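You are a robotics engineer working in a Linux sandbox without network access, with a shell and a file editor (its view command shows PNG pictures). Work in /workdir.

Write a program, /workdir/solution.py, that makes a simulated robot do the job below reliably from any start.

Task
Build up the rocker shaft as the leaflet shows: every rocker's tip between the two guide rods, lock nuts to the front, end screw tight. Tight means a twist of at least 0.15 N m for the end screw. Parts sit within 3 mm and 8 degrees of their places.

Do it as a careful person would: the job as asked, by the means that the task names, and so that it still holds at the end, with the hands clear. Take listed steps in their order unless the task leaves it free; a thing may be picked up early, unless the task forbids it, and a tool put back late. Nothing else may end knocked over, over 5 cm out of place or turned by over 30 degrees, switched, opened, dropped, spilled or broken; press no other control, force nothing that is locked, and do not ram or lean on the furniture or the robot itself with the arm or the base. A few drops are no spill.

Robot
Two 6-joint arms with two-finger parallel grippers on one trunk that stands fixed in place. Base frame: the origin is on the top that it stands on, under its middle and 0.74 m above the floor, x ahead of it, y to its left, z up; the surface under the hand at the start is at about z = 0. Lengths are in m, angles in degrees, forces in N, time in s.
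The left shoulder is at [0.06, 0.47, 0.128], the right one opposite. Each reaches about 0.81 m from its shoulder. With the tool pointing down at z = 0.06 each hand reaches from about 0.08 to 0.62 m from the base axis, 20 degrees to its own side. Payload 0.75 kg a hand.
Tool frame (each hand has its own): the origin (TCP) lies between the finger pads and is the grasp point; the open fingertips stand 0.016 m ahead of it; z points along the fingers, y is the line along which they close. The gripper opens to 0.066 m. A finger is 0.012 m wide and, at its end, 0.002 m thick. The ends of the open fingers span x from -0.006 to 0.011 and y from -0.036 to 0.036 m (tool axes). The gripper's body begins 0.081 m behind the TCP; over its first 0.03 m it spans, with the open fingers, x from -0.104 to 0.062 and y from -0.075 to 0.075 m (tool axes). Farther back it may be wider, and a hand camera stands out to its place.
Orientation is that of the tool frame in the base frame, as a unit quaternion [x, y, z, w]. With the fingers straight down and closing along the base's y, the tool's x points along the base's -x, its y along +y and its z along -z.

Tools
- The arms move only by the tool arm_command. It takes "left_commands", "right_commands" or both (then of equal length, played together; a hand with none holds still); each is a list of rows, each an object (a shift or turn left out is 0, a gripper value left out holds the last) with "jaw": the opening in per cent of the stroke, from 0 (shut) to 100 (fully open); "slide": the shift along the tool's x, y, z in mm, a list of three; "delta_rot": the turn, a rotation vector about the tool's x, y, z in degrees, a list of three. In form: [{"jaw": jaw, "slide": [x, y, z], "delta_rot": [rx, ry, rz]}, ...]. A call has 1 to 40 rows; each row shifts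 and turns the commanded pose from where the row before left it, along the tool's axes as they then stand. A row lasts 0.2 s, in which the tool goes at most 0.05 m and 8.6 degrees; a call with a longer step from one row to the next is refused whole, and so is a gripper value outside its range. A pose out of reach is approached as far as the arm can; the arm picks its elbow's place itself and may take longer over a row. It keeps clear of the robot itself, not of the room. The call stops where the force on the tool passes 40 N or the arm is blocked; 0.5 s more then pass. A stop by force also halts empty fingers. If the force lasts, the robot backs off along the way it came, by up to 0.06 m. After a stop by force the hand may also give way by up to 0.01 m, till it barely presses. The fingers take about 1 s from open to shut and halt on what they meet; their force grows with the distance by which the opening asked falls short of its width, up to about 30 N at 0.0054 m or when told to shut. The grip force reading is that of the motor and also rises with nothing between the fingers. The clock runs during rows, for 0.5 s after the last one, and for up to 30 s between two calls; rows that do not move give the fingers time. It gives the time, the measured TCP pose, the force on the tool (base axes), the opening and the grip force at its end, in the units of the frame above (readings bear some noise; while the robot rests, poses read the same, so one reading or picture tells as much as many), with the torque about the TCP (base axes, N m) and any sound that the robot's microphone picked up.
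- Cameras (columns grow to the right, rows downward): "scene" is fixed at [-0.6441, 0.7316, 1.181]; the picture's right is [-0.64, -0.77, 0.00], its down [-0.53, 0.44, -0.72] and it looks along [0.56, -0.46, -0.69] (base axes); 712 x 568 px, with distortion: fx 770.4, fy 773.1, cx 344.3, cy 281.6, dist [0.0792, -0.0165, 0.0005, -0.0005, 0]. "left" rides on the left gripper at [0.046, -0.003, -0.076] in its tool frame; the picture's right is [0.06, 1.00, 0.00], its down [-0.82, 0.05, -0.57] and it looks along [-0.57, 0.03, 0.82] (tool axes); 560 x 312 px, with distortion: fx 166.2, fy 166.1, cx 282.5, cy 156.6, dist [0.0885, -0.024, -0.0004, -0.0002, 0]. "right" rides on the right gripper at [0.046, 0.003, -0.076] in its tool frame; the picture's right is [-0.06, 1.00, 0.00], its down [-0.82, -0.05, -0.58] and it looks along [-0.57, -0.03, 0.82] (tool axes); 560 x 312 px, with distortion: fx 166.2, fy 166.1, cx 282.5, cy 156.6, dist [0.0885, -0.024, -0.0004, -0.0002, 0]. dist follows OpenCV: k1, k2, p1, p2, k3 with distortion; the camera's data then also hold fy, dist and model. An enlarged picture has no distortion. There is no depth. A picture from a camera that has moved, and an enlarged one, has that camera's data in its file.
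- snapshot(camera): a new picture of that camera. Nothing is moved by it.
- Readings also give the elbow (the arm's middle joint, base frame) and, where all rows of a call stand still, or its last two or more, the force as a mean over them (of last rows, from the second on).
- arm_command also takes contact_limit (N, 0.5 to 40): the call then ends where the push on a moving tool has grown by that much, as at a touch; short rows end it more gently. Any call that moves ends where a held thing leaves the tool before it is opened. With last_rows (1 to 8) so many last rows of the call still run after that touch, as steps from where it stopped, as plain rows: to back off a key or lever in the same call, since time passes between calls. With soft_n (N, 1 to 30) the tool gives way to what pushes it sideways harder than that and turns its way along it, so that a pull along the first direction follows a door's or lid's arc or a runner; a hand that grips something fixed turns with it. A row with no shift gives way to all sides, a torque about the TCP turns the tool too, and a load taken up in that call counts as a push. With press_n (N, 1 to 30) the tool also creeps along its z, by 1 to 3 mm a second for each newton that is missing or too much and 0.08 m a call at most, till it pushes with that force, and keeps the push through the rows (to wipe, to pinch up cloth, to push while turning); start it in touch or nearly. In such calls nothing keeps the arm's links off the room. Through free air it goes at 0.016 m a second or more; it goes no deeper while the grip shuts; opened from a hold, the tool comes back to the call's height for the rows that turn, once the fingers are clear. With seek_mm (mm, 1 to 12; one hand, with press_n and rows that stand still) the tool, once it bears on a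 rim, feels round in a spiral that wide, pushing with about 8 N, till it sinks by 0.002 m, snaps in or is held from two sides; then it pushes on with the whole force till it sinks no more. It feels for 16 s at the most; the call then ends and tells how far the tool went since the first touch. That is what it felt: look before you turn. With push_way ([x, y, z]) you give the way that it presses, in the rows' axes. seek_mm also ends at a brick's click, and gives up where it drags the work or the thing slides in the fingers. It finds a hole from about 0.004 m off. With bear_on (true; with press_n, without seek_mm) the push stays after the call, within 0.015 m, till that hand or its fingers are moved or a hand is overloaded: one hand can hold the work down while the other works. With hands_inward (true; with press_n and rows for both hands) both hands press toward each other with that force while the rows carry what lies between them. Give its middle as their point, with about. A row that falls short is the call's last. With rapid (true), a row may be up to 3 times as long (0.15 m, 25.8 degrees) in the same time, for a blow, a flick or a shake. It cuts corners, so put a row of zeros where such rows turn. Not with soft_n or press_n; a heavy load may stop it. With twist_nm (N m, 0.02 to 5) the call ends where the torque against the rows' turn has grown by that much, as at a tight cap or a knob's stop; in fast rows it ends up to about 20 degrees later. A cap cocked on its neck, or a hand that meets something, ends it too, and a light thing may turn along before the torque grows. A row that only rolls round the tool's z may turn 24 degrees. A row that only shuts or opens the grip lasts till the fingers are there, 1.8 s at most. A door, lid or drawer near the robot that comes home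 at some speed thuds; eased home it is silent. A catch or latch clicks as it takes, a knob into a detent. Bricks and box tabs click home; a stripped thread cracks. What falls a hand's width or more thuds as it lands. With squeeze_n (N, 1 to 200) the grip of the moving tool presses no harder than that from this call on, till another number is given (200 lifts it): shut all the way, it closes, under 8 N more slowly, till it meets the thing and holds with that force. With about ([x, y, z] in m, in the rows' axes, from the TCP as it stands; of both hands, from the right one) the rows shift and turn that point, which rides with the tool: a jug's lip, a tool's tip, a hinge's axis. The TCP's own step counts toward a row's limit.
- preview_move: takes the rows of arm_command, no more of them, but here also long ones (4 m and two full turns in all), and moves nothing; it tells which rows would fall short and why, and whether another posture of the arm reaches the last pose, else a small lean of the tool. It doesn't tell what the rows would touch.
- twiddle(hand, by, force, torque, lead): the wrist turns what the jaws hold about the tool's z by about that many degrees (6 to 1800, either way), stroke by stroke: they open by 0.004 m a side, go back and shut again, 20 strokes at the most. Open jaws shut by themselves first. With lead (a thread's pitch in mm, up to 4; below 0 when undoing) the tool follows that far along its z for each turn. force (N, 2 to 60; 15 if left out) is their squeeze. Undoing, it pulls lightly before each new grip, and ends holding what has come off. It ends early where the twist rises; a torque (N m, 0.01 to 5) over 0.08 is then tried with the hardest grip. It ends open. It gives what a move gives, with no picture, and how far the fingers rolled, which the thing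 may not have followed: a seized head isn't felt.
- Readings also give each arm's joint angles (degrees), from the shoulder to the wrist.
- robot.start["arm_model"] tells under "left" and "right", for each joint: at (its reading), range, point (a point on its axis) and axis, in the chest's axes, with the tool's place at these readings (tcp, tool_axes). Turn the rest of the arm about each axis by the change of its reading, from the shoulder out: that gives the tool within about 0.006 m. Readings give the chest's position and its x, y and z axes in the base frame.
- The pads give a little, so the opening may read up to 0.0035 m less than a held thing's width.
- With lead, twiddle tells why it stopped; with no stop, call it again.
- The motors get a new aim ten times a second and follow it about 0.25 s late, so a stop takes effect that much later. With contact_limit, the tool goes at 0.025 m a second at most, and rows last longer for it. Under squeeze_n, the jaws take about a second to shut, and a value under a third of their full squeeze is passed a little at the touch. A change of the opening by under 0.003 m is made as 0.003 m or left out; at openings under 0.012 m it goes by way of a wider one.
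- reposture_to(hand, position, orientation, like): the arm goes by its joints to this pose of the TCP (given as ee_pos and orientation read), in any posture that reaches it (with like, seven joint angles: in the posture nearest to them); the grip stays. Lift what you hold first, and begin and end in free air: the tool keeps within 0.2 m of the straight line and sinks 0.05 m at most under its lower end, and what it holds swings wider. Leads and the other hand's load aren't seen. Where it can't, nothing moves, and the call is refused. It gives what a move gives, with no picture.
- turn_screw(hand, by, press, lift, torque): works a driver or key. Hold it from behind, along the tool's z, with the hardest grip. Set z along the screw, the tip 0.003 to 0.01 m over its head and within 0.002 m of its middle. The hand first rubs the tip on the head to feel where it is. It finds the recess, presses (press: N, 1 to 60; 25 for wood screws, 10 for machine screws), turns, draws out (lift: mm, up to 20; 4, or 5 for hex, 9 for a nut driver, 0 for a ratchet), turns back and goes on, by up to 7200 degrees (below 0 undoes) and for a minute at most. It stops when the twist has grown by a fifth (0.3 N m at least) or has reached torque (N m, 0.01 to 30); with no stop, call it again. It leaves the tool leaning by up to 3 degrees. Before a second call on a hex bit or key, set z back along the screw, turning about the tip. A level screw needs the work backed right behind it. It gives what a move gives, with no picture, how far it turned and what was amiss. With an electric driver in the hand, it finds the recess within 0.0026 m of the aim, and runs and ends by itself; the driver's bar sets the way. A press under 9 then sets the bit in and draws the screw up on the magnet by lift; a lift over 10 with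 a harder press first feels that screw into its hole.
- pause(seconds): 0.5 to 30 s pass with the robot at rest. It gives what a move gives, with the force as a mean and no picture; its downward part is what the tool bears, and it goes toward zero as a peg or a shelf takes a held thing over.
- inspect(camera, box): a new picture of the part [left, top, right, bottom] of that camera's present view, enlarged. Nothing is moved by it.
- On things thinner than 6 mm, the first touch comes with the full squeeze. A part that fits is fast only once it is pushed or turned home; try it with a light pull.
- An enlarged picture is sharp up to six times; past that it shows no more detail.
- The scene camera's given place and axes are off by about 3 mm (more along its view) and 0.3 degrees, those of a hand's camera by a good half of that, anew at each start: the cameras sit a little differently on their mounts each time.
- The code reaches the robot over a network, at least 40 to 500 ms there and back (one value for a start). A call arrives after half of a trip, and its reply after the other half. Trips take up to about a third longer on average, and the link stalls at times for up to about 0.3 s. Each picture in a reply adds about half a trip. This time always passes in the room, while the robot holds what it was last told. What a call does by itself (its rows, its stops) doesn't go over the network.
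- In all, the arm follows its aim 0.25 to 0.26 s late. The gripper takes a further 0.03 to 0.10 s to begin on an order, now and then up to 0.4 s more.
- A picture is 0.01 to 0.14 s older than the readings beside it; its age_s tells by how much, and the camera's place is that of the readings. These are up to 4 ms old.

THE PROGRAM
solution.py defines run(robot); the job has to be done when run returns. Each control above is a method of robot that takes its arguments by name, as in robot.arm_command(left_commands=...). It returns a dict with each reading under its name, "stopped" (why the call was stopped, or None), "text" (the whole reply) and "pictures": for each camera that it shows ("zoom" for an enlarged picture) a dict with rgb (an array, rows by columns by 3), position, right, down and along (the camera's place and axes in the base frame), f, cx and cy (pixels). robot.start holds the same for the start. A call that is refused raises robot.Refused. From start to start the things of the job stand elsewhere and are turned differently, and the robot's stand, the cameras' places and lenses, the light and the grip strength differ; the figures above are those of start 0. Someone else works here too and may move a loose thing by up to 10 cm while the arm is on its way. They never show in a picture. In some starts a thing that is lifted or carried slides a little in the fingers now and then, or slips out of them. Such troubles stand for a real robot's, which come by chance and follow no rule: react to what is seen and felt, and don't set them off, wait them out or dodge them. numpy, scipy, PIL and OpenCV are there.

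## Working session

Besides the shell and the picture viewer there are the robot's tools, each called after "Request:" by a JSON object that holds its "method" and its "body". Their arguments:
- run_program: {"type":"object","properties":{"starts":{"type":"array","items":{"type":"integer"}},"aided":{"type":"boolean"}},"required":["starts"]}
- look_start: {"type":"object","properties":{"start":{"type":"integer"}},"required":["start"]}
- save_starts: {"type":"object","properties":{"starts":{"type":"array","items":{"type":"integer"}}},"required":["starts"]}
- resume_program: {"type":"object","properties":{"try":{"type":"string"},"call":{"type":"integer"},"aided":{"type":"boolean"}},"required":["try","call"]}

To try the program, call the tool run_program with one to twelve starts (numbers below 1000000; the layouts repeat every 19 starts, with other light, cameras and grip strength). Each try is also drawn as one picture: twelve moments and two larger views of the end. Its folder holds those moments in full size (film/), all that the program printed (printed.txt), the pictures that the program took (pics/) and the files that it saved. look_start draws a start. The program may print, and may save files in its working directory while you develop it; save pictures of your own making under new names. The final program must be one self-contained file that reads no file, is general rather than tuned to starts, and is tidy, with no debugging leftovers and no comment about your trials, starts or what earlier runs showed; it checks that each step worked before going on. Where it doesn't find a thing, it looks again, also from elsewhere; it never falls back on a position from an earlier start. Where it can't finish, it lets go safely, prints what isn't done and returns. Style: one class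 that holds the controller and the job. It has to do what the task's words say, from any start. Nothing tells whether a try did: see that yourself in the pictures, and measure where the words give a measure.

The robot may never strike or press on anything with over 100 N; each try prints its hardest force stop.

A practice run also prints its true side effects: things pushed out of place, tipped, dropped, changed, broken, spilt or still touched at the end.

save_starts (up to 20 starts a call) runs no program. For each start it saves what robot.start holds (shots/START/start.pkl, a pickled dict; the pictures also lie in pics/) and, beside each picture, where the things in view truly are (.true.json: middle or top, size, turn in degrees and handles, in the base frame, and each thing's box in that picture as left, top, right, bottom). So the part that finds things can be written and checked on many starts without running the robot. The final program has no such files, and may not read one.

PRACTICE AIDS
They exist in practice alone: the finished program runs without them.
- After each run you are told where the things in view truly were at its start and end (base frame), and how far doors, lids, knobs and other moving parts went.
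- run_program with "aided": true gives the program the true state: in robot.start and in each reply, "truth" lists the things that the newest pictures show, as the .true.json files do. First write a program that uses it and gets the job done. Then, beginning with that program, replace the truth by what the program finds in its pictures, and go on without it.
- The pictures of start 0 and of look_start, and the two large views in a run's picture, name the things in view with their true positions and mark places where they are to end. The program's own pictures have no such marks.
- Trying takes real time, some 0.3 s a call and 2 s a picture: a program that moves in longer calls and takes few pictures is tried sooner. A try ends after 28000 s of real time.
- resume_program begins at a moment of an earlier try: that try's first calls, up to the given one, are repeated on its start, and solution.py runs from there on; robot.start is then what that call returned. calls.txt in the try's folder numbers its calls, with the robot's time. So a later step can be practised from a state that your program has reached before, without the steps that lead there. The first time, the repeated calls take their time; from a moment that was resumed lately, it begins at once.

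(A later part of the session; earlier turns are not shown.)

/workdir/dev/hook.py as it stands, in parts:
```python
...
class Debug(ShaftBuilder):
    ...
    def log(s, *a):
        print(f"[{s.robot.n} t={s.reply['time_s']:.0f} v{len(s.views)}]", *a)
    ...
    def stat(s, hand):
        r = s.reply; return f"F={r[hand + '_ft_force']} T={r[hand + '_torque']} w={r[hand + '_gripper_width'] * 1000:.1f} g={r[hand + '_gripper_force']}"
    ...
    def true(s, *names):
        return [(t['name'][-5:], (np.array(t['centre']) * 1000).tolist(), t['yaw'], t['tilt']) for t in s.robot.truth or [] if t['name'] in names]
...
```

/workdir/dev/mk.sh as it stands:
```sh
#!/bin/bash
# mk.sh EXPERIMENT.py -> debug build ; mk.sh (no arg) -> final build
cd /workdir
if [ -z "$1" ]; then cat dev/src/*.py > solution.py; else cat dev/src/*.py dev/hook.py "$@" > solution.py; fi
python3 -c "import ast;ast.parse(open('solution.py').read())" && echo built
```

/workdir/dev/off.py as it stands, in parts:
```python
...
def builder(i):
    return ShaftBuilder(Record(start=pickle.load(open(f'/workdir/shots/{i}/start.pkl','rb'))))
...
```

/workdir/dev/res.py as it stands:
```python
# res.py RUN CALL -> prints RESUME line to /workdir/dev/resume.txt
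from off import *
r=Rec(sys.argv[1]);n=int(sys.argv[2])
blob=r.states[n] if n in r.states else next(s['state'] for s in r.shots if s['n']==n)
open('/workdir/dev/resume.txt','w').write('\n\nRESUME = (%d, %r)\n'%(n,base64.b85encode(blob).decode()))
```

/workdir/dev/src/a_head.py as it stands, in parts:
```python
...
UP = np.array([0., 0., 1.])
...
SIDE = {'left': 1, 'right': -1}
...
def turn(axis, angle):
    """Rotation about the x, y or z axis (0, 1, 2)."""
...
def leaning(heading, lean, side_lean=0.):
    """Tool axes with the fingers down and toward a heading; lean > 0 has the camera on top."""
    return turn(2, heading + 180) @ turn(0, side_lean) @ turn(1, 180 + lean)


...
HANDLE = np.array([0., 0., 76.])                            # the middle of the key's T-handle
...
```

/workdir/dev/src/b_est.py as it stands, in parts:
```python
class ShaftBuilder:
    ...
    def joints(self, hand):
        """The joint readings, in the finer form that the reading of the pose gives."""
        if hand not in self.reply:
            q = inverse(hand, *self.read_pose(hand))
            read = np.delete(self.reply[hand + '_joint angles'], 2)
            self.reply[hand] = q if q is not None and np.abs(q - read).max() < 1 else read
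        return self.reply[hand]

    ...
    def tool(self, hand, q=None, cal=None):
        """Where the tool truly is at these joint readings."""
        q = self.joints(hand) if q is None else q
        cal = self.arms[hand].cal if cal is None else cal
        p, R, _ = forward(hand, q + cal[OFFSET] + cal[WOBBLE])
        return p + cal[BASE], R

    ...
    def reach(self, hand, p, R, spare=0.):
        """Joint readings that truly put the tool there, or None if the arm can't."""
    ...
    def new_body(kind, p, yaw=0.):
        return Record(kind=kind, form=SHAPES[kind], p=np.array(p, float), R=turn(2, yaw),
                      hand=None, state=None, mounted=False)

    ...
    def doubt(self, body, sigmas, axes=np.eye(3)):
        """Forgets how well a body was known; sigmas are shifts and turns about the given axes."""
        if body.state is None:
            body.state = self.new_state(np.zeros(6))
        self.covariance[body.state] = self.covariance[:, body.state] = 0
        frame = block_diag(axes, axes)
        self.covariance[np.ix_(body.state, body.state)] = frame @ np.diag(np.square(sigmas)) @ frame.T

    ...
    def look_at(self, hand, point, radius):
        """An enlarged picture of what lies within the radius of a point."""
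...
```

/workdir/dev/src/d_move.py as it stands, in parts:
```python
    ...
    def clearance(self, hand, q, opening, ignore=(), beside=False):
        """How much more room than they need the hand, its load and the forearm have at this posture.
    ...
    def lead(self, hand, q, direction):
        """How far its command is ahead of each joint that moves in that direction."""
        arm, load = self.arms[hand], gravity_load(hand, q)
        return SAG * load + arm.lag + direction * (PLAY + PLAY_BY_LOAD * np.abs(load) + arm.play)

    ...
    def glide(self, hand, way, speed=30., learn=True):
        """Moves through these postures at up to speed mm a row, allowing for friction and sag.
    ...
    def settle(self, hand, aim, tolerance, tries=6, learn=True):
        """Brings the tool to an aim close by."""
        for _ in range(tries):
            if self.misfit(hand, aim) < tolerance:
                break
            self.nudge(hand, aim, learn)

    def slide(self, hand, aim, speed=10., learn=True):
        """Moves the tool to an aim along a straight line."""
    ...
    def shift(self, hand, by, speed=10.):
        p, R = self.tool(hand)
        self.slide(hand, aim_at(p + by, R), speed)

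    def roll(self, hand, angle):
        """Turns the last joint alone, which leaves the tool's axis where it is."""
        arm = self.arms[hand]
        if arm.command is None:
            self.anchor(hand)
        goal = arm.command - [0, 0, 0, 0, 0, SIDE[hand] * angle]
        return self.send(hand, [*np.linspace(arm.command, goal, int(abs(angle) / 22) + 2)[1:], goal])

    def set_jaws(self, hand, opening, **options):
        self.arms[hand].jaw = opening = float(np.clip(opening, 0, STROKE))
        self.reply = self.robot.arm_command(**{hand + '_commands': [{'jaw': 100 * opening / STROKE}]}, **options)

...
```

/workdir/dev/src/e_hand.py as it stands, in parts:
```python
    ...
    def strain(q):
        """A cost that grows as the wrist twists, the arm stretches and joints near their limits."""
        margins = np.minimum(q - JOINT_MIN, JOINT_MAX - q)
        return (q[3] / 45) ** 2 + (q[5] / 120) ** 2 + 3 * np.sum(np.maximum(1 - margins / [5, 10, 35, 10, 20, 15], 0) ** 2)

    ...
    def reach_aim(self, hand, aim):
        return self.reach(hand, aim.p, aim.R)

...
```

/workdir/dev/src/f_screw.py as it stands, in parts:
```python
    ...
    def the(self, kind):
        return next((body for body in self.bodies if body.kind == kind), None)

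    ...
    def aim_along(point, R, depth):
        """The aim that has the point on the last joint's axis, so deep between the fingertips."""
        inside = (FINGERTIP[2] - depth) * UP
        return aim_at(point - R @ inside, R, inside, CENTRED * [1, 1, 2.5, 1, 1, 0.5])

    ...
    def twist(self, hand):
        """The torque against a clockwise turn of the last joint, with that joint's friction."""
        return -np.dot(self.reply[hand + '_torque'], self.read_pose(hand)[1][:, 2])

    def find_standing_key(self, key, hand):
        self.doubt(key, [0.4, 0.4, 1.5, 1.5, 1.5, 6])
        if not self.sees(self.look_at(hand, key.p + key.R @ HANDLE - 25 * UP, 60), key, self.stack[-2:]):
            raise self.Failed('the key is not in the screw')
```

```bash
cd /workdir; grep -v '^$' runs/031_start7/printed.txt | cut -c1-260 | head -70
```

```text
[660 t=1169 v5]  jaws 36 F=[0.8, -0.6, 3.2] T=[0.08, 0.04, -0.01] w=35.9 g=0.0
[661 t=1169 v6]  track key ok p [249.33   1.56 268.53] axis [ 0.3  -0.32] yaw 47.7 agree 0.97   jig [249.14   1.66]
[661 t=1169 v6] [('screw', [250.0, 5.0, 260.0], -103.0, 0), ('x key', [250.0, 5.0, 310.0], 47.0, 0)]
[662 t=1172 v6]  slide [237.79  -7.21 403.93] err [ 0.3  -0.02 -0.15 -0.48 -0.02  0.13] F=[-3.3, -15.8, -15.1] T=[0.19, 0.04, -0.03] w=35.9 g=0.1
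[664 t=1180 v6]  jaws 40 F=[3.1, -1.4, 3.1] T=[0.07, 0.13, 0.01] w=39.9 g=0.1
[665 t=1184 v6] left [ 68.76  22.48  33.05  -2.13  98.12 112.4 ]
[666 t=1184 v7]  track key ok p [249.27   1.63 266.06] axis [ 0.44 -0.05] yaw 47.6 agree 0.91   jig [249.15   1.66]
[666 t=1184 v7] [('screw', [250.0, 5.0, 260.0], -103.0, 0), ('x key', [250.0, 5.0, 310.0], 47.0, 0)]
[666 t=1184 v7] MARK over key
[667 t=1188 v7]  slide [248.46   5.4  350.42] err [-0.53  0.45  0.4   0.11  0.32  0.12] F=[5.8, -16.0, 10.4] T=[0.09, 0.19, 0.08] w=39.9 g=0.0
[668 t=1188 v8]  track key ok p [249.19   1.47 265.72] axis [0.74 0.25] yaw 47.8 agree 0.86   jig [249.16   1.67]
[669 t=1190 v8] back -0.14951180522995136
[670 t=1191 v8] free 0.11798310316880543
[671 t=1193 v8]  jaws 18 F=[5.2, -13.2, 10.7] T=[0.38, 0.21, 0.06] w=19.9 g=7.3
[671 t=1193 v8] MARK caged
[673 t=1195 v9] 0 J6 100.1 lead -0.67 twist 0.18 F=[1.8, -8.7, 5.3] T=[0.21, 0.38, 0.08] w=20.2 g=7.7 [('screw', [250.0, 5.0, 260.0], -112.0, 0), ('x key', [249.0, 5.0, 310.0], 34.0, 2)]
[675 t=1197 v10] 1 J6 87.6 lead -0.16 twist 0.22 F=[2.8, -10.6, 8.2] T=[0.28, 0.29, 0.18] w=20.2 g=9.6 [('screw', [250.0, 5.0, 260.0], -125.0, 0), ('x key', [248.0, 5.0, 310.0], 21.0, 3)]
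[677 t=1199 v11] 2 J6 76.0 lead -0.54 twist 0.18 F=[1.9, -9.3, 5.6] T=[0.09, 0.29, 0.09] w=20.2 g=9.5 [('screw', [250.0, 5.0, 260.0], -138.0, 0), ('x key', [248.0, 6.0, 310.0], 9.0, 3)]
[679 t=1200 v12] 3 J6 63.9 lead -0.41 twist 0.16 F=[3.2, -10.3, 6.4] T=[0.32, 0.26, 0.13] w=19.5 g=8.3 [('screw', [250.0, 5.0, 260.0], -151.0, 0), ('x key', [248.0, 7.0, 310.0], -4.0, 3)]
[681 t=1203 v13] 4 J6 51.8 lead -0.32 twist 0.06 F=[1.2, -2.7, 2.4] T=[0.25, 0.13, 0.06] w=18.9 g=4.5 [('screw', [250.0, 5.0, 260.0], -164.0, 0), ('x key', [249.0, 7.0, 310.0], -16.0, 4)]
   [682 arm_command] stopped in row 2 (left hand): the held thing left the tool; the commanded pose is now the measured one stopped in row 2 (left hand): the held thing left the tool; the commanded pose is now the measured one
[685 t=1209 v13]  jaws 40 F=[-1.2, 5.3, -4.5] T=[0.18, -0.06, -0.11] w=39.9 g=0.0
[686 t=1209 v14] [('screw', [250.0, 5.0, 260.0], -155.0, 0), ('x key', [252.0, 7.0, 310.0], -5.0, 4)]
```

```bash
cd /workdir/dev; python3 res.py 031 666; cat > e14.py <<'E'


def main(b):
    block, screw, key = b.the('block'), b.the('screw'), b.the('key')
    middle = lambda: key.p + key.R @ HANDLE
    hand = 'left'; R = b.tool(hand)[1]
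    def across():
        y = np.cross(R[:, 2], key.R[:, 0]); y /= np.linalg.norm(y)
        options = [np.c_[np.cross(s * y, R[:, 2]), s * y, R[:, 2]] for s in (1, -1)]
        qs = [b.reach_aim(hand, b.aim_along(middle(), o, 7)) for o in options]
        return options[max([(SIDE[hand] * q[5], k) for k, q in enumerate(qs) if q is not None])[1]]
    done = False
    for stroke in range(4):
        R = across()
        b.glide(hand, [b.reach_aim(hand, b.aim_along(middle() + 20 * UP, R, 7))])
        b.find_standing_key(key, hand); R = across()
        b.slide(hand, b.aim_along(middle(), R, 7), 5)
        b.settle(hand, b.aim_along(middle(), R, 7), 1)
        b.set_jaws(hand, 22, squeeze_n=200)
        for k in range(24):
            whole = b.roll(hand, 12); txt = b.reply['text']
            t = b.twist(hand); st = b.stat(hand); q = b.joints(hand); lead = (b.arms[hand].command - q) if whole else q * 0
            key.R = turn(2, -12 if k > 1 else 0) @ key.R
            v = b.look_at(hand, middle() - 20 * UP, 60)
            b.log(k, 'J6 %.1f lead %.2f twist %.2f' % (q[5], lead[5], t), st, b.true('hex key', 'end screw'))
            done = t > 1.3 or 'crack' in txt
            if done or not whole or q[5] < -150: break
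        b.set_jaws(hand, 44)
        b.doubt(key, [0.4, 0.4, 1.5, 1.5, 1.5, 15])
        b.shift(hand, 20 * UP)
        for d in (0, 15, -15, 30):
            R0 = key.R; key.R = turn(2, d) @ R0
            try: b.find_standing_key(key, hand); break
            except b.Failed: key.R = R0
        b.log(b.true('hex key', 'end screw'))
        if done: break
E
cd ..; dev/mk.sh dev/resume.txt dev/e14.py
```

```text
built
```

Request:
{"method": "resume_program", "body": {"try": "031_start7", "call": 666, "aided": true}}

```text
start 7: the program ran to its end; ended at 1232 s after 45 calls; force stops 0; side effects: rs key is still touched; rs intake2 was dropped, not set down; rs exhaust2 was dropped, not set down; rs stand2 was dropped, not set down; picture: runs/032_start7/film.png
truly, at the start (base frame, m): thrust collar middle [0.097, -0.033, 0.005], turned -120.0 degrees; exhaust rocker middle [0.124, 0.127, 0.008], turned -63.0 degrees; shaft pedestal middle [0.143, -0.201, 0.01], turned -114.0 degrees; intake rocker middle [0.2, 0.155, 0.008], turned -93.0 degrees; spacer sleeve middle [0.088, -0.121, 0.01], turned -106.0 degrees; intake rocker middle [0.267, 0.147, 0.008], turned -75.0 degrees; shaft pedestal middle [0.264, -0.183, 0.01], turned -77.0 degrees; exhaust rocker middle [0.211, 0.269, 0.008], turned -80.0 degrees; spacer sleeve middle [0.167, -0.272, 0.01], turned -98.0 degrees; exhaust rocker middle [0.334, 0.253, 0.008], turned -87.0 degrees; shaft pedestal middle [0.431, -0.16, 0.01], turned -104.0 degrees; intake rocker middle [0.342, 0.09, 0.008], turned -79.0 degrees; thrust collar middle [0.368, -0.086, 0.005], turned -73.0 degrees; shaft end cap middle [0.415, -0.227, 0.006], turned -56.0 degrees; end screw middle [0.257, -0.327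, 0.031], turned -95.0 degrees; hex key middle [0.327, -0.332, 0.048], turned -95.0 degrees
truly, at the end (base frame, m): thrust collar middle [0.25, 0.005, 0.247], turned -166.0 degrees; exhaust rocker middle [0.248, 0.0, 0.198], turned -95.0 degrees; shaft pedestal middle [0.257, 0.005, 0.144], turned -90.0 degrees; intake rocker middle [0.249, -0.001, 0.126], turned -92.0 degrees; spacer sleeve middle [0.25, 0.005, 0.18], turned 144.0 degrees; intake rocker middle [0.249, -0.001, 0.234], turned -91.0 degrees; shaft pedestal middle [0.257, 0.005, 0.216], turned -91.0 degrees; exhaust rocker middle [0.249, -0.001, 0.162], turned -90.0 degrees; spacer sleeve middle [0.25, 0.005, 0.108], turned 119.0 degrees; exhaust rocker middle [0.249, -0.001, 0.054], turned -89.0 degrees; shaft pedestal middle [0.257, 0.005, 0.072], turned -90.0 degrees; intake rocker middle [0.249, -0.001, 0.09], turned -90.0 degrees; shaft end cap middle [0.25, 0.005, 0.259], turned -142.0 degrees; end screw middle [0.25, 0.005, 0.26], turned 79.0 degrees; hex key middle [0.25, 0.005, 0.31], turned -134.0 degrees; screw block middle [0.292, -0.33, 0.018], turned -94.0 degrees
'x key', [250.0, 6.0, 310.0], -120.0, 1)]
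[705 t=1225 v18] 16 J6 -89.9 lead -1.92 twist 0.99 F=[1.9, -13.3, 10.6] T=[0.27, 0.72, 0.83] w=27.7 g=26.5 [('screw', [250.0, 5.0, 260.0], 87.0, 0), ('x key', [250.0, 5.0, 310.0], -130.0, 0)]
[707 t=1227 v19] 17 J6 -101.3 lead -2.51 twist 1.41 F=[-2.7, -3.9, 0.8] T=[-0.31, 0.87, 1.11] w=29.4 g=26.2 [('screw', [250.0, 5.0, 260.0], 79.0, 0), ('x key', [250.0, 5.0, 310.0], -138.0, 0)]
[708 t=1229 v19]  jaws 44 F=[-4.0, 6.7, -6.6] T=[-0.12, -0.07, 0.18] w=43.7 g=0.1
[709 t=1230 v19]  slide [249.29   8.6  372.31] err [ 0.45 -0.68  0.91 -0.04  0.09  0.05] F=[-5.6, 12.6, -11.2] T=[-0.05, -0.09, -0.01] w=43.7 g=0.0
[710 t=1230 v20]  track key GONE p [249.22   1.55 265.79] axis [-0.44  0.3 ] yaw -144.2 agree 0.35   jig [249.16   1.66]
[711 t=1230 v21]  track key ok p [249.18   1.5  266.53] axis [-0.64 -0.27] yaw -133.3 agree 0.97   jig [249.16   1.67]
[711 t=1230 v21] [('screw', [250.0, 5.0, 260.0], 79.0, 0), ('x key', [250.0, 5.0, 310.0], -134.0, 0)]
```

```bash
cd /workdir; grep -v '^$' runs/032_start7/printed.txt | cut -c1-260 | head -90
```

```text
[668 t=1186 v1]  track key ok p [249.22   1.55 265.79] axis [ 0.49 -0.2 ] yaw 47.8 agree 0.86   jig [249.16   1.66]
[669 t=1190 v1]  slide [248.47   5.17 350.12] err [-0.94  0.6   0.59 -0.1   0.05  0.1 ] F=[5.1, -15.4, 10.8] T=[0.11, 0.04, 0.13] w=39.9 g=0.1
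[670 t=1191 v1]  settle [-0.94  0.6   0.59 -0.1   0.05  0.1 ] -> [-0.02  0.22  0.27  0.05  0.01  0.22] 1 moves
[671 t=1192 v1]  jaws 22 F=[4.7, -13.9, 8.9] T=[0.17, -0.02, -0.1] w=21.8 g=0.0
[673 t=1193 v2] 0 J6 100.8 lead -0.59 twist 0.16 F=[4.2, -13.2, 6.8] T=[0.03, 0.17, 0.11] w=22.1 g=0.2 [('screw', [250.0, 5.0, 260.0], -108.0, 0), ('x key', [251.0, 5.0, 310.0], 38.0, 1)]
[675 t=1195 v3] 1 J6 88.6 lead -0.36 twist 0.13 F=[-2.4, 0.8, -5.0] T=[-0.12, -0.03, 0.13] w=22.1 g=0.1 [('screw', [250.0, 5.0, 260.0], -120.0, 0), ('x key', [250.0, 6.0, 310.0], 26.0, 1)]
[677 t=1197 v4] 2 J6 76.6 lead -0.45 twist 0.14 F=[4.0, -10.7, 6.3] T=[0.11, 0.2, 0.09] w=22.1 g=0.7 [('screw', [250.0, 5.0, 260.0], -132.0, 0), ('x key', [250.0, 5.0, 310.0], 13.0, 0)]
[679 t=1199 v5] 3 J6 64.6 lead -0.42 twist 0.13 F=[0.5, -5.1, 0.7] T=[-0.14, 0.05, 0.09] w=22.1 g=1.0 [('screw', [250.0, 5.0, 260.0], -143.0, 0), ('x key', [250.0, 6.0, 310.0], 2.0, 1)]
[681 t=1201 v6] 4 J6 52.7 lead -0.46 twist 0.14 F=[3.5, -11.6, 8.0] T=[0.1, 0.17, 0.1] w=22.1 g=0.4 [('screw', [250.0, 5.0, 260.0], -155.0, 0), ('x key', [250.0, 6.0, 310.0], -9.0, 1)]
[683 t=1203 v7] 5 J6 40.5 lead -0.33 twist 0.14 F=[2.5, -8.6, 4.6] T=[0.14, 0.11, 0.14] w=22.1 g=0.6 [('screw', [250.0, 5.0, 260.0], -165.0, 0), ('x key', [250.0, 6.0, 310.0], -19.0, 2)]
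[685 t=1205 v8] 6 J6 28.7 lead -0.54 twist 0.15 F=[4.3, -13.7, 10.7] T=[0.09, 0.11, 0.14] w=22.1 g=0.0 [('screw', [250.0, 5.0, 260.0], -174.0, 0), ('x key', [250.0, 6.0, 310.0], -28.0, 2)]
[687 t=1207 v9] 7 J6 16.4 lead -0.25 twist 0.15 F=[-2.1, 0.2, -3.3] T=[-0.12, -0.01, 0.15] w=22.1 g=0.4 [('screw', [250.0, 5.0, 260.0], 176.0, 0), ('x key', [250.0, 7.0, 310.0], -36.0, 3)]
[689 t=1208 v10] 8 J6 4.8 lead -0.62 twist 0.17 F=[0.2, -2.2, 0.2] T=[0.06, 0.23, 0.1] w=22.1 g=0.1 [('screw', [250.0, 5.0, 260.0], 167.0, 0), ('x key', [250.0, 8.0, 310.0], -45.0, 4)]
[691 t=1210 v11] 9 J6 -7.3 lead -0.48 twist 0.11 F=[1.7, -4.5, 2.3] T=[-0.1, 0.07, 0.07] w=21.8 g=0.3 [('screw', [250.0, 5.0, 260.0], 157.0, 0), ('x key', [250.0, 8.0, 310.0], -54.0, 4)]
[693 t=1212 v12] 10 J6 -19.2 lead -0.60 twist 0.20 F=[-1.2, 3.5, -4.2] T=[-0.18, 0.0, 0.18] w=22.1 g=0.5 [('screw', [250.0, 5.0, 260.0], 144.0, 0), ('x key', [251.0, 8.0, 310.0], -66.0, 5)]
[695 t=1214 v13] 11 J6 -31.3 lead -0.50 twist 0.21 F=[1.8, -7.2, 5.9] T=[0.09, 0.08, 0.22] w=22.3 g=0.8 [('screw', [250.0, 5.0, 260.0], 132.0, 0), ('x key', [251.0, 8.0, 310.0], -80.0, 4)]
[697 t=1216 v14] 12 J6 -43.2 lead -0.59 twist 0.24 F=[-1.4, -1.9, 1.1] T=[-0.02, 0.17, 0.19] w=23.1 g=3.2 [('screw', [250.0, 5.0, 260.0], 122.0, 0), ('x key', [250.0, 8.0, 310.0], -90.0, 4)]
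[699 t=1218 v15] 13 J6 -54.9 lead -0.90 twist 0.38 F=[0.0, -6.5, 5.5] T=[0.26, 0.32, 0.34] w=24.1 g=8.8 [('screw', [250.0, 5.0, 260.0], 114.0, 0), ('x key', [250.0, 7.0, 310.0], -100.0, 3)]
[701 t=1221 v16] 14 J6 -66.6 lead -1.19 twist 0.57 F=[-5.2, 4.6, -0.8] T=[-0.14, 0.3, 0.47] w=25.2 g=13.7 [('screw', [250.0, 5.0, 260.0], 105.0, 0), ('x key', [250.0, 6.0, 310.0], -110.0, 2)]
[703 t=1222 v17] 15 J6 -78.2 lead -1.59 twist 0.85 F=[-3.9, 0.0, 0.7] T=[0.08, 0.5, 0.74] w=26.5 g=16.6 [('screw', [250.0, 5.0, 260.0], 96.0, 0), ('x key', [250.0, 6.0, 310.0], -120.0, 1)]
[705 t=1225 v18] 16 J6 -89.9 lead -1.92 twist 0.99 F=[1.9, -13.3, 10.6] T=[0.27, 0.72, 0.83] w=27.7 g=26.5 [('screw', [250.0, 5.0, 260.0], 87.0, 0), ('x key', [250.0, 5.0, 310.0], -130.0, 0)]
[707 t=1227 v19] 17 J6 -101.3 lead -2.51 twist 1.41 F=[-2.7, -3.9, 0.8] T=[-0.31, 0.87, 1.11] w=29.4 g=26.2 [('screw', [250.0, 5.0, 260.0], 79.0, 0), ('x key', [250.0, 5.0, 310.0], -138.0, 0)]
[708 t=1229 v19]  jaws 44 F=[-4.0, 6.7, -6.6] T=[-0.12, -0.07, 0.18] w=43.7 g=0.1
[709 t=1230 v19]  slide [249.29   8.6  372.31] err [ 0.45 -0.68  0.91 -0.04  0.09  0.05] F=[-5.6, 12.6, -11.2] T=[-0.05, -0.09, -0.01] w=43.7 g=0.0
[710 t=1230 v20]  track key GONE p [249.22   1.55 265.79] axis [-0.44  0.3 ] yaw -144.2 agree 0.35   jig [249.16   1.66]
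[711 t=1230 v21]  track key ok p [249.18   1.5  266.53] axis [-0.64 -0.27] yaw -133.3 agree 0.97   jig [249.16   1.67]
[711 t=1230 v21] [('screw', [250.0, 5.0, 260.0], 79.0, 0), ('x key', [250.0, 5.0, 310.0], -134.0, 0)]
```

```bash
cd /workdir/dev; cat > t21.py <<'E'
from off import *
b=builder(7)
for x,y in ((150,5),(150,55),(200,5),(200,55),(250,5),(250,55)):
    b.bodies=b.bodies[:1];b.jig=b.new_body('jig',(x,y,0));b.bodies.append(b.jig)
    for hand in SIDE:
        spot=np.array([x,y-31*(hand=='right'),0.]);res=[]
        for sign in (1,-1):
          corner=np.array([7.8 if sign>0 else -2.6,0,16.5])
          for skew in (0,8,-8,16,-16,24,-24):
            for lt,lb in product((50,56,62,68),(44,50,56,62,68)):
                Q=[]
                for z,l in zip(np.linspace(197,48,7),np.linspace(lt,lb,7)):
                    R=leaning(-SIDE[hand]*90+skew+(180 if sign<0 else 0),sign*l)
                    Q.append(b.reach(hand,spot+z*UP-R@corner,R,1.5))
                if any(q is None for q in Q): continue
                Q=np.array(Q)
                if np.abs(np.diff(Q,axis=0)).max()>25: continue
                c=min(b.clearance(hand,q,24 if hand=='left' else 4) for q in Q[::2])
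                if c>0: res.append((round(max(b.strain(q) for q in Q),1),sign,skew,lt,lb,round(c,1),Q[:,4].min().round(),Q[[0,-1],3].round(),Q[[0,-1],5].round(),Q[:,0].max().round()))
        res.sort(key=lambda r:r[0]+abs(r[2])/8)
        print(x,y,hand,len(res))
        for sign in (1,-1):
            for r in [r for r in res if r[1]==sign][:2]: print('    ',*r)
E
time python3 t21.py
```

```text
150 5 left 11
     10.5 1 0 56 56 0.9 15.0 [ 53. 142.] [118.  25.] 72.0
     10.5 1 0 62 56 0.9 16.0 [ 86. 142.] [85. 25.] 72.0
     12.0 -1 0 56 56 0.9 15.0 [ 51. 141.] [ -59. -153.] 72.0
     12.0 -1 0 62 56 0.9 16.0 [ 83. 141.] [ -91. -153.] 72.0
150 5 right 32
     7.4 1 8 56 56 0.2 26.0 [ 63. 122.] [101.  35.] 66.0
     7.4 1 8 62 56 0.2 28.0 [ 83. 122.] [82. 35.] 66.0
     8.6 -1 8 56 56 0.5 26.0 [ 61. 120.] [ -77. -143.] 67.0
     8.6 -1 8 62 56 0.5 28.0 [ 81. 120.] [ -96. -143.] 67.0
150 55 left 12
     9.9 1 0 56 56 0.9 18.0 [ 57. 141.] [113.  23.] 69.0
     9.9 1 0 62 56 0.9 19.0 [ 85. 141.] [85. 23.] 69.0
     11.4 -1 0 56 56 0.9 17.0 [ 54. 140.] [ -65. -156.] 69.0
     11.4 -1 0 62 56 0.9 19.0 [ 82. 140.] [ -92. -156.] 69.0
150 55 right 22
     7.2 1 8 56 56 0.2 23.0 [ 60. 119.] [106.  41.] 70.0
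     7.2 1 8 62 56 0.2 25.0 [ 81. 119.] [85. 41.] 70.0
     8.2 -1 8 56 56 0.5 23.0 [ 58. 118.] [ -72. -137.] 70.0
     8.2 -1 8 62 56 0.5 25.0 [ 79. 118.] [ -93. -137.] 70.0
200 5 left 27
     7.8 1 0 56 56 0.9 22.0 [ 60. 125.] [107.  36.] 64.0
     7.8 1 0 62 56 0.9 23.0 [ 83. 125.] [84. 36.] 64.0
     9.0 -1 0 50 56 0.6 21.0 [ 40. 124.] [ -53. -142.] 65.0
     9.0 -1 0 56 56 0.9 21.0 [ 58. 124.] [ -71. -142.] 64.0
200 5 right 46
     6.2 1 0 50 50 1.1 21.0 [ 43. 108.] [123.  53.] 63.0
     6.2 1 0 56 50 1.1 21.0 [ 61. 108.] [105.  53.] 63.0
     7.0 -1 0 50 50 1.3 20.0 [ 42. 106.] [ -56. -125.] 63.0
     7.0 -1 0 56 50 1.3 21.0 [ 60. 106.] [ -73. -125.] 63.0
200 55 left 36
     7.7 1 0 56 56 0.9 25.0 [ 63. 124.] [102.  33.] 59.0
     7.7 1 0 62 56 0.9 28.0 [ 83. 124.] [82. 33.] 59.0
     8.9 -1 0 50 56 0.6 24.0 [ 44. 123.] [ -60. -146.] 61.0
     8.9 -1 0 56 56 0.9 25.0 [ 61. 123.] [ -76. -146.] 59.0
200 55 right 42
     6.1 1 0 50 50 1.1 18.0 [ 38. 102.] [130.  62.] 67.0
     6.1 1 0 56 50 1.1 18.0 [ 57. 102.] [112.  62.] 67.0
     6.5 -1 0 50 50 1.3 18.0 [37. 99.] [ -49. -115.] 67.0
     6.5 -1 0 56 50 1.3 18.0 [55. 99.] [ -66. -115.] 67.0
250 5 left 43
     4.4 1 8 50 44 1.0 15.0 [37. 72.] [132.  94.] 62.0
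     4.4 1 8 56 44 1.0 15.0 [56. 72.] [113.  94.] 62.0
     7.2 -1 0 50 56 0.6 26.0 [ 45. 110.] [ -61. -133.] 57.0
     7.2 -1 0 56 56 0.9 27.0 [ 60. 110.] [ -77. -133.] 56.0
250 5 right 49
     4.7 1 0 50 50 1.1 26.0 [48. 95.] [114.  61.] 55.0
     4.7 1 0 56 50 1.1 26.0 [63. 95.] [99. 61.] 55.0
     5.3 -1 0 50 50 1.3 26.0 [47. 93.] [ -64. -117.] 56.0
     5.3 -1 0 56 50 1.3 26.0 [62. 93.] [ -79. -117.] 56.0
250 55 left 51
     4.7 1 8 50 44 1.0 17.0 [43. 83.] [124.  79.] 57.0
     4.7 1 8 56 44 1.0 17.0 [61. 83.] [106.  79.] 57.0
     7.2 -1 0 50 56 0.6 30.0 [ 49. 110.] [ -68. -137.] 53.0
     7.2 -1 0 56 56 0.9 32.0 [ 63. 110.] [ -83. -137.] 51.0
250 55 right 48
     4.5 1 0 50 50 1.1 23.0 [43. 89.] [122.  70.] 60.0
     4.5 1 0 56 50 1.1 23.0 [59. 89.] [106.  70.] 60.0
     4.8 -1 0 50 50 1.3 23.0 [42. 87.] [ -57. -108.] 60.0
     4.8 -1 0 56 50 1.3 23.0 [58. 87.] [ -72. -108.] 60.0
real	0m15.308s
user	0m14.469s
sys	0m0.187s
```

```bash
cd /workdir; ls dev dev/src; wc -l dev/src/*.py dev/src_ctx4/*.py
```

```text
dev:
ba1.py
cal1.pkl
cal1.py
cal2.pkl
cal2.py
cal3.py
cal3left.pkl
cal3right.pkl
cal4.py
e1.py
e10.py
e11.py
e12.py
e13.py
e14.py
e2.py
e3.py
e4.py
e5.py
e6.py
e7.py
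e8.py
e9.py
ef.py
geo.py
hook.py
jigs.json
lib.py
mk.sh
mont.py
off.py
p1.py
plot.py
res.py
resume.txt
show.py
src
src_ctx4
t1.py
t10.py
t11.py
t12.py
t13.py
t14.py
t15.py
t16.py
t17.py
t18.py
t19.py
t2.out
t2.py
t20.py
t21.py
t3.py
t4.py
t5.py
t6.py
t7.py
t8.py
t9.py
truth.json

dev/src:
a_head.py
b_est.py
c_find.py
d_move.py
e_hand.py
f_screw.py
   356 dev/src/a_head.py
   329 dev/src/b_est.py
   233 dev/src/c_find.py
   210 dev/src/d_move.py
   129 dev/src/e_hand.py
   117 dev/src/f_screw.py
   328 dev/src_ctx4/a_head.py
   320 dev/src_ctx4/b_est.py
   230 dev/src_ctx4/c_find.py
   187 dev/src_ctx4/d_move.py
   194 dev/src_ctx4/e_hand.py
  2633 total
```

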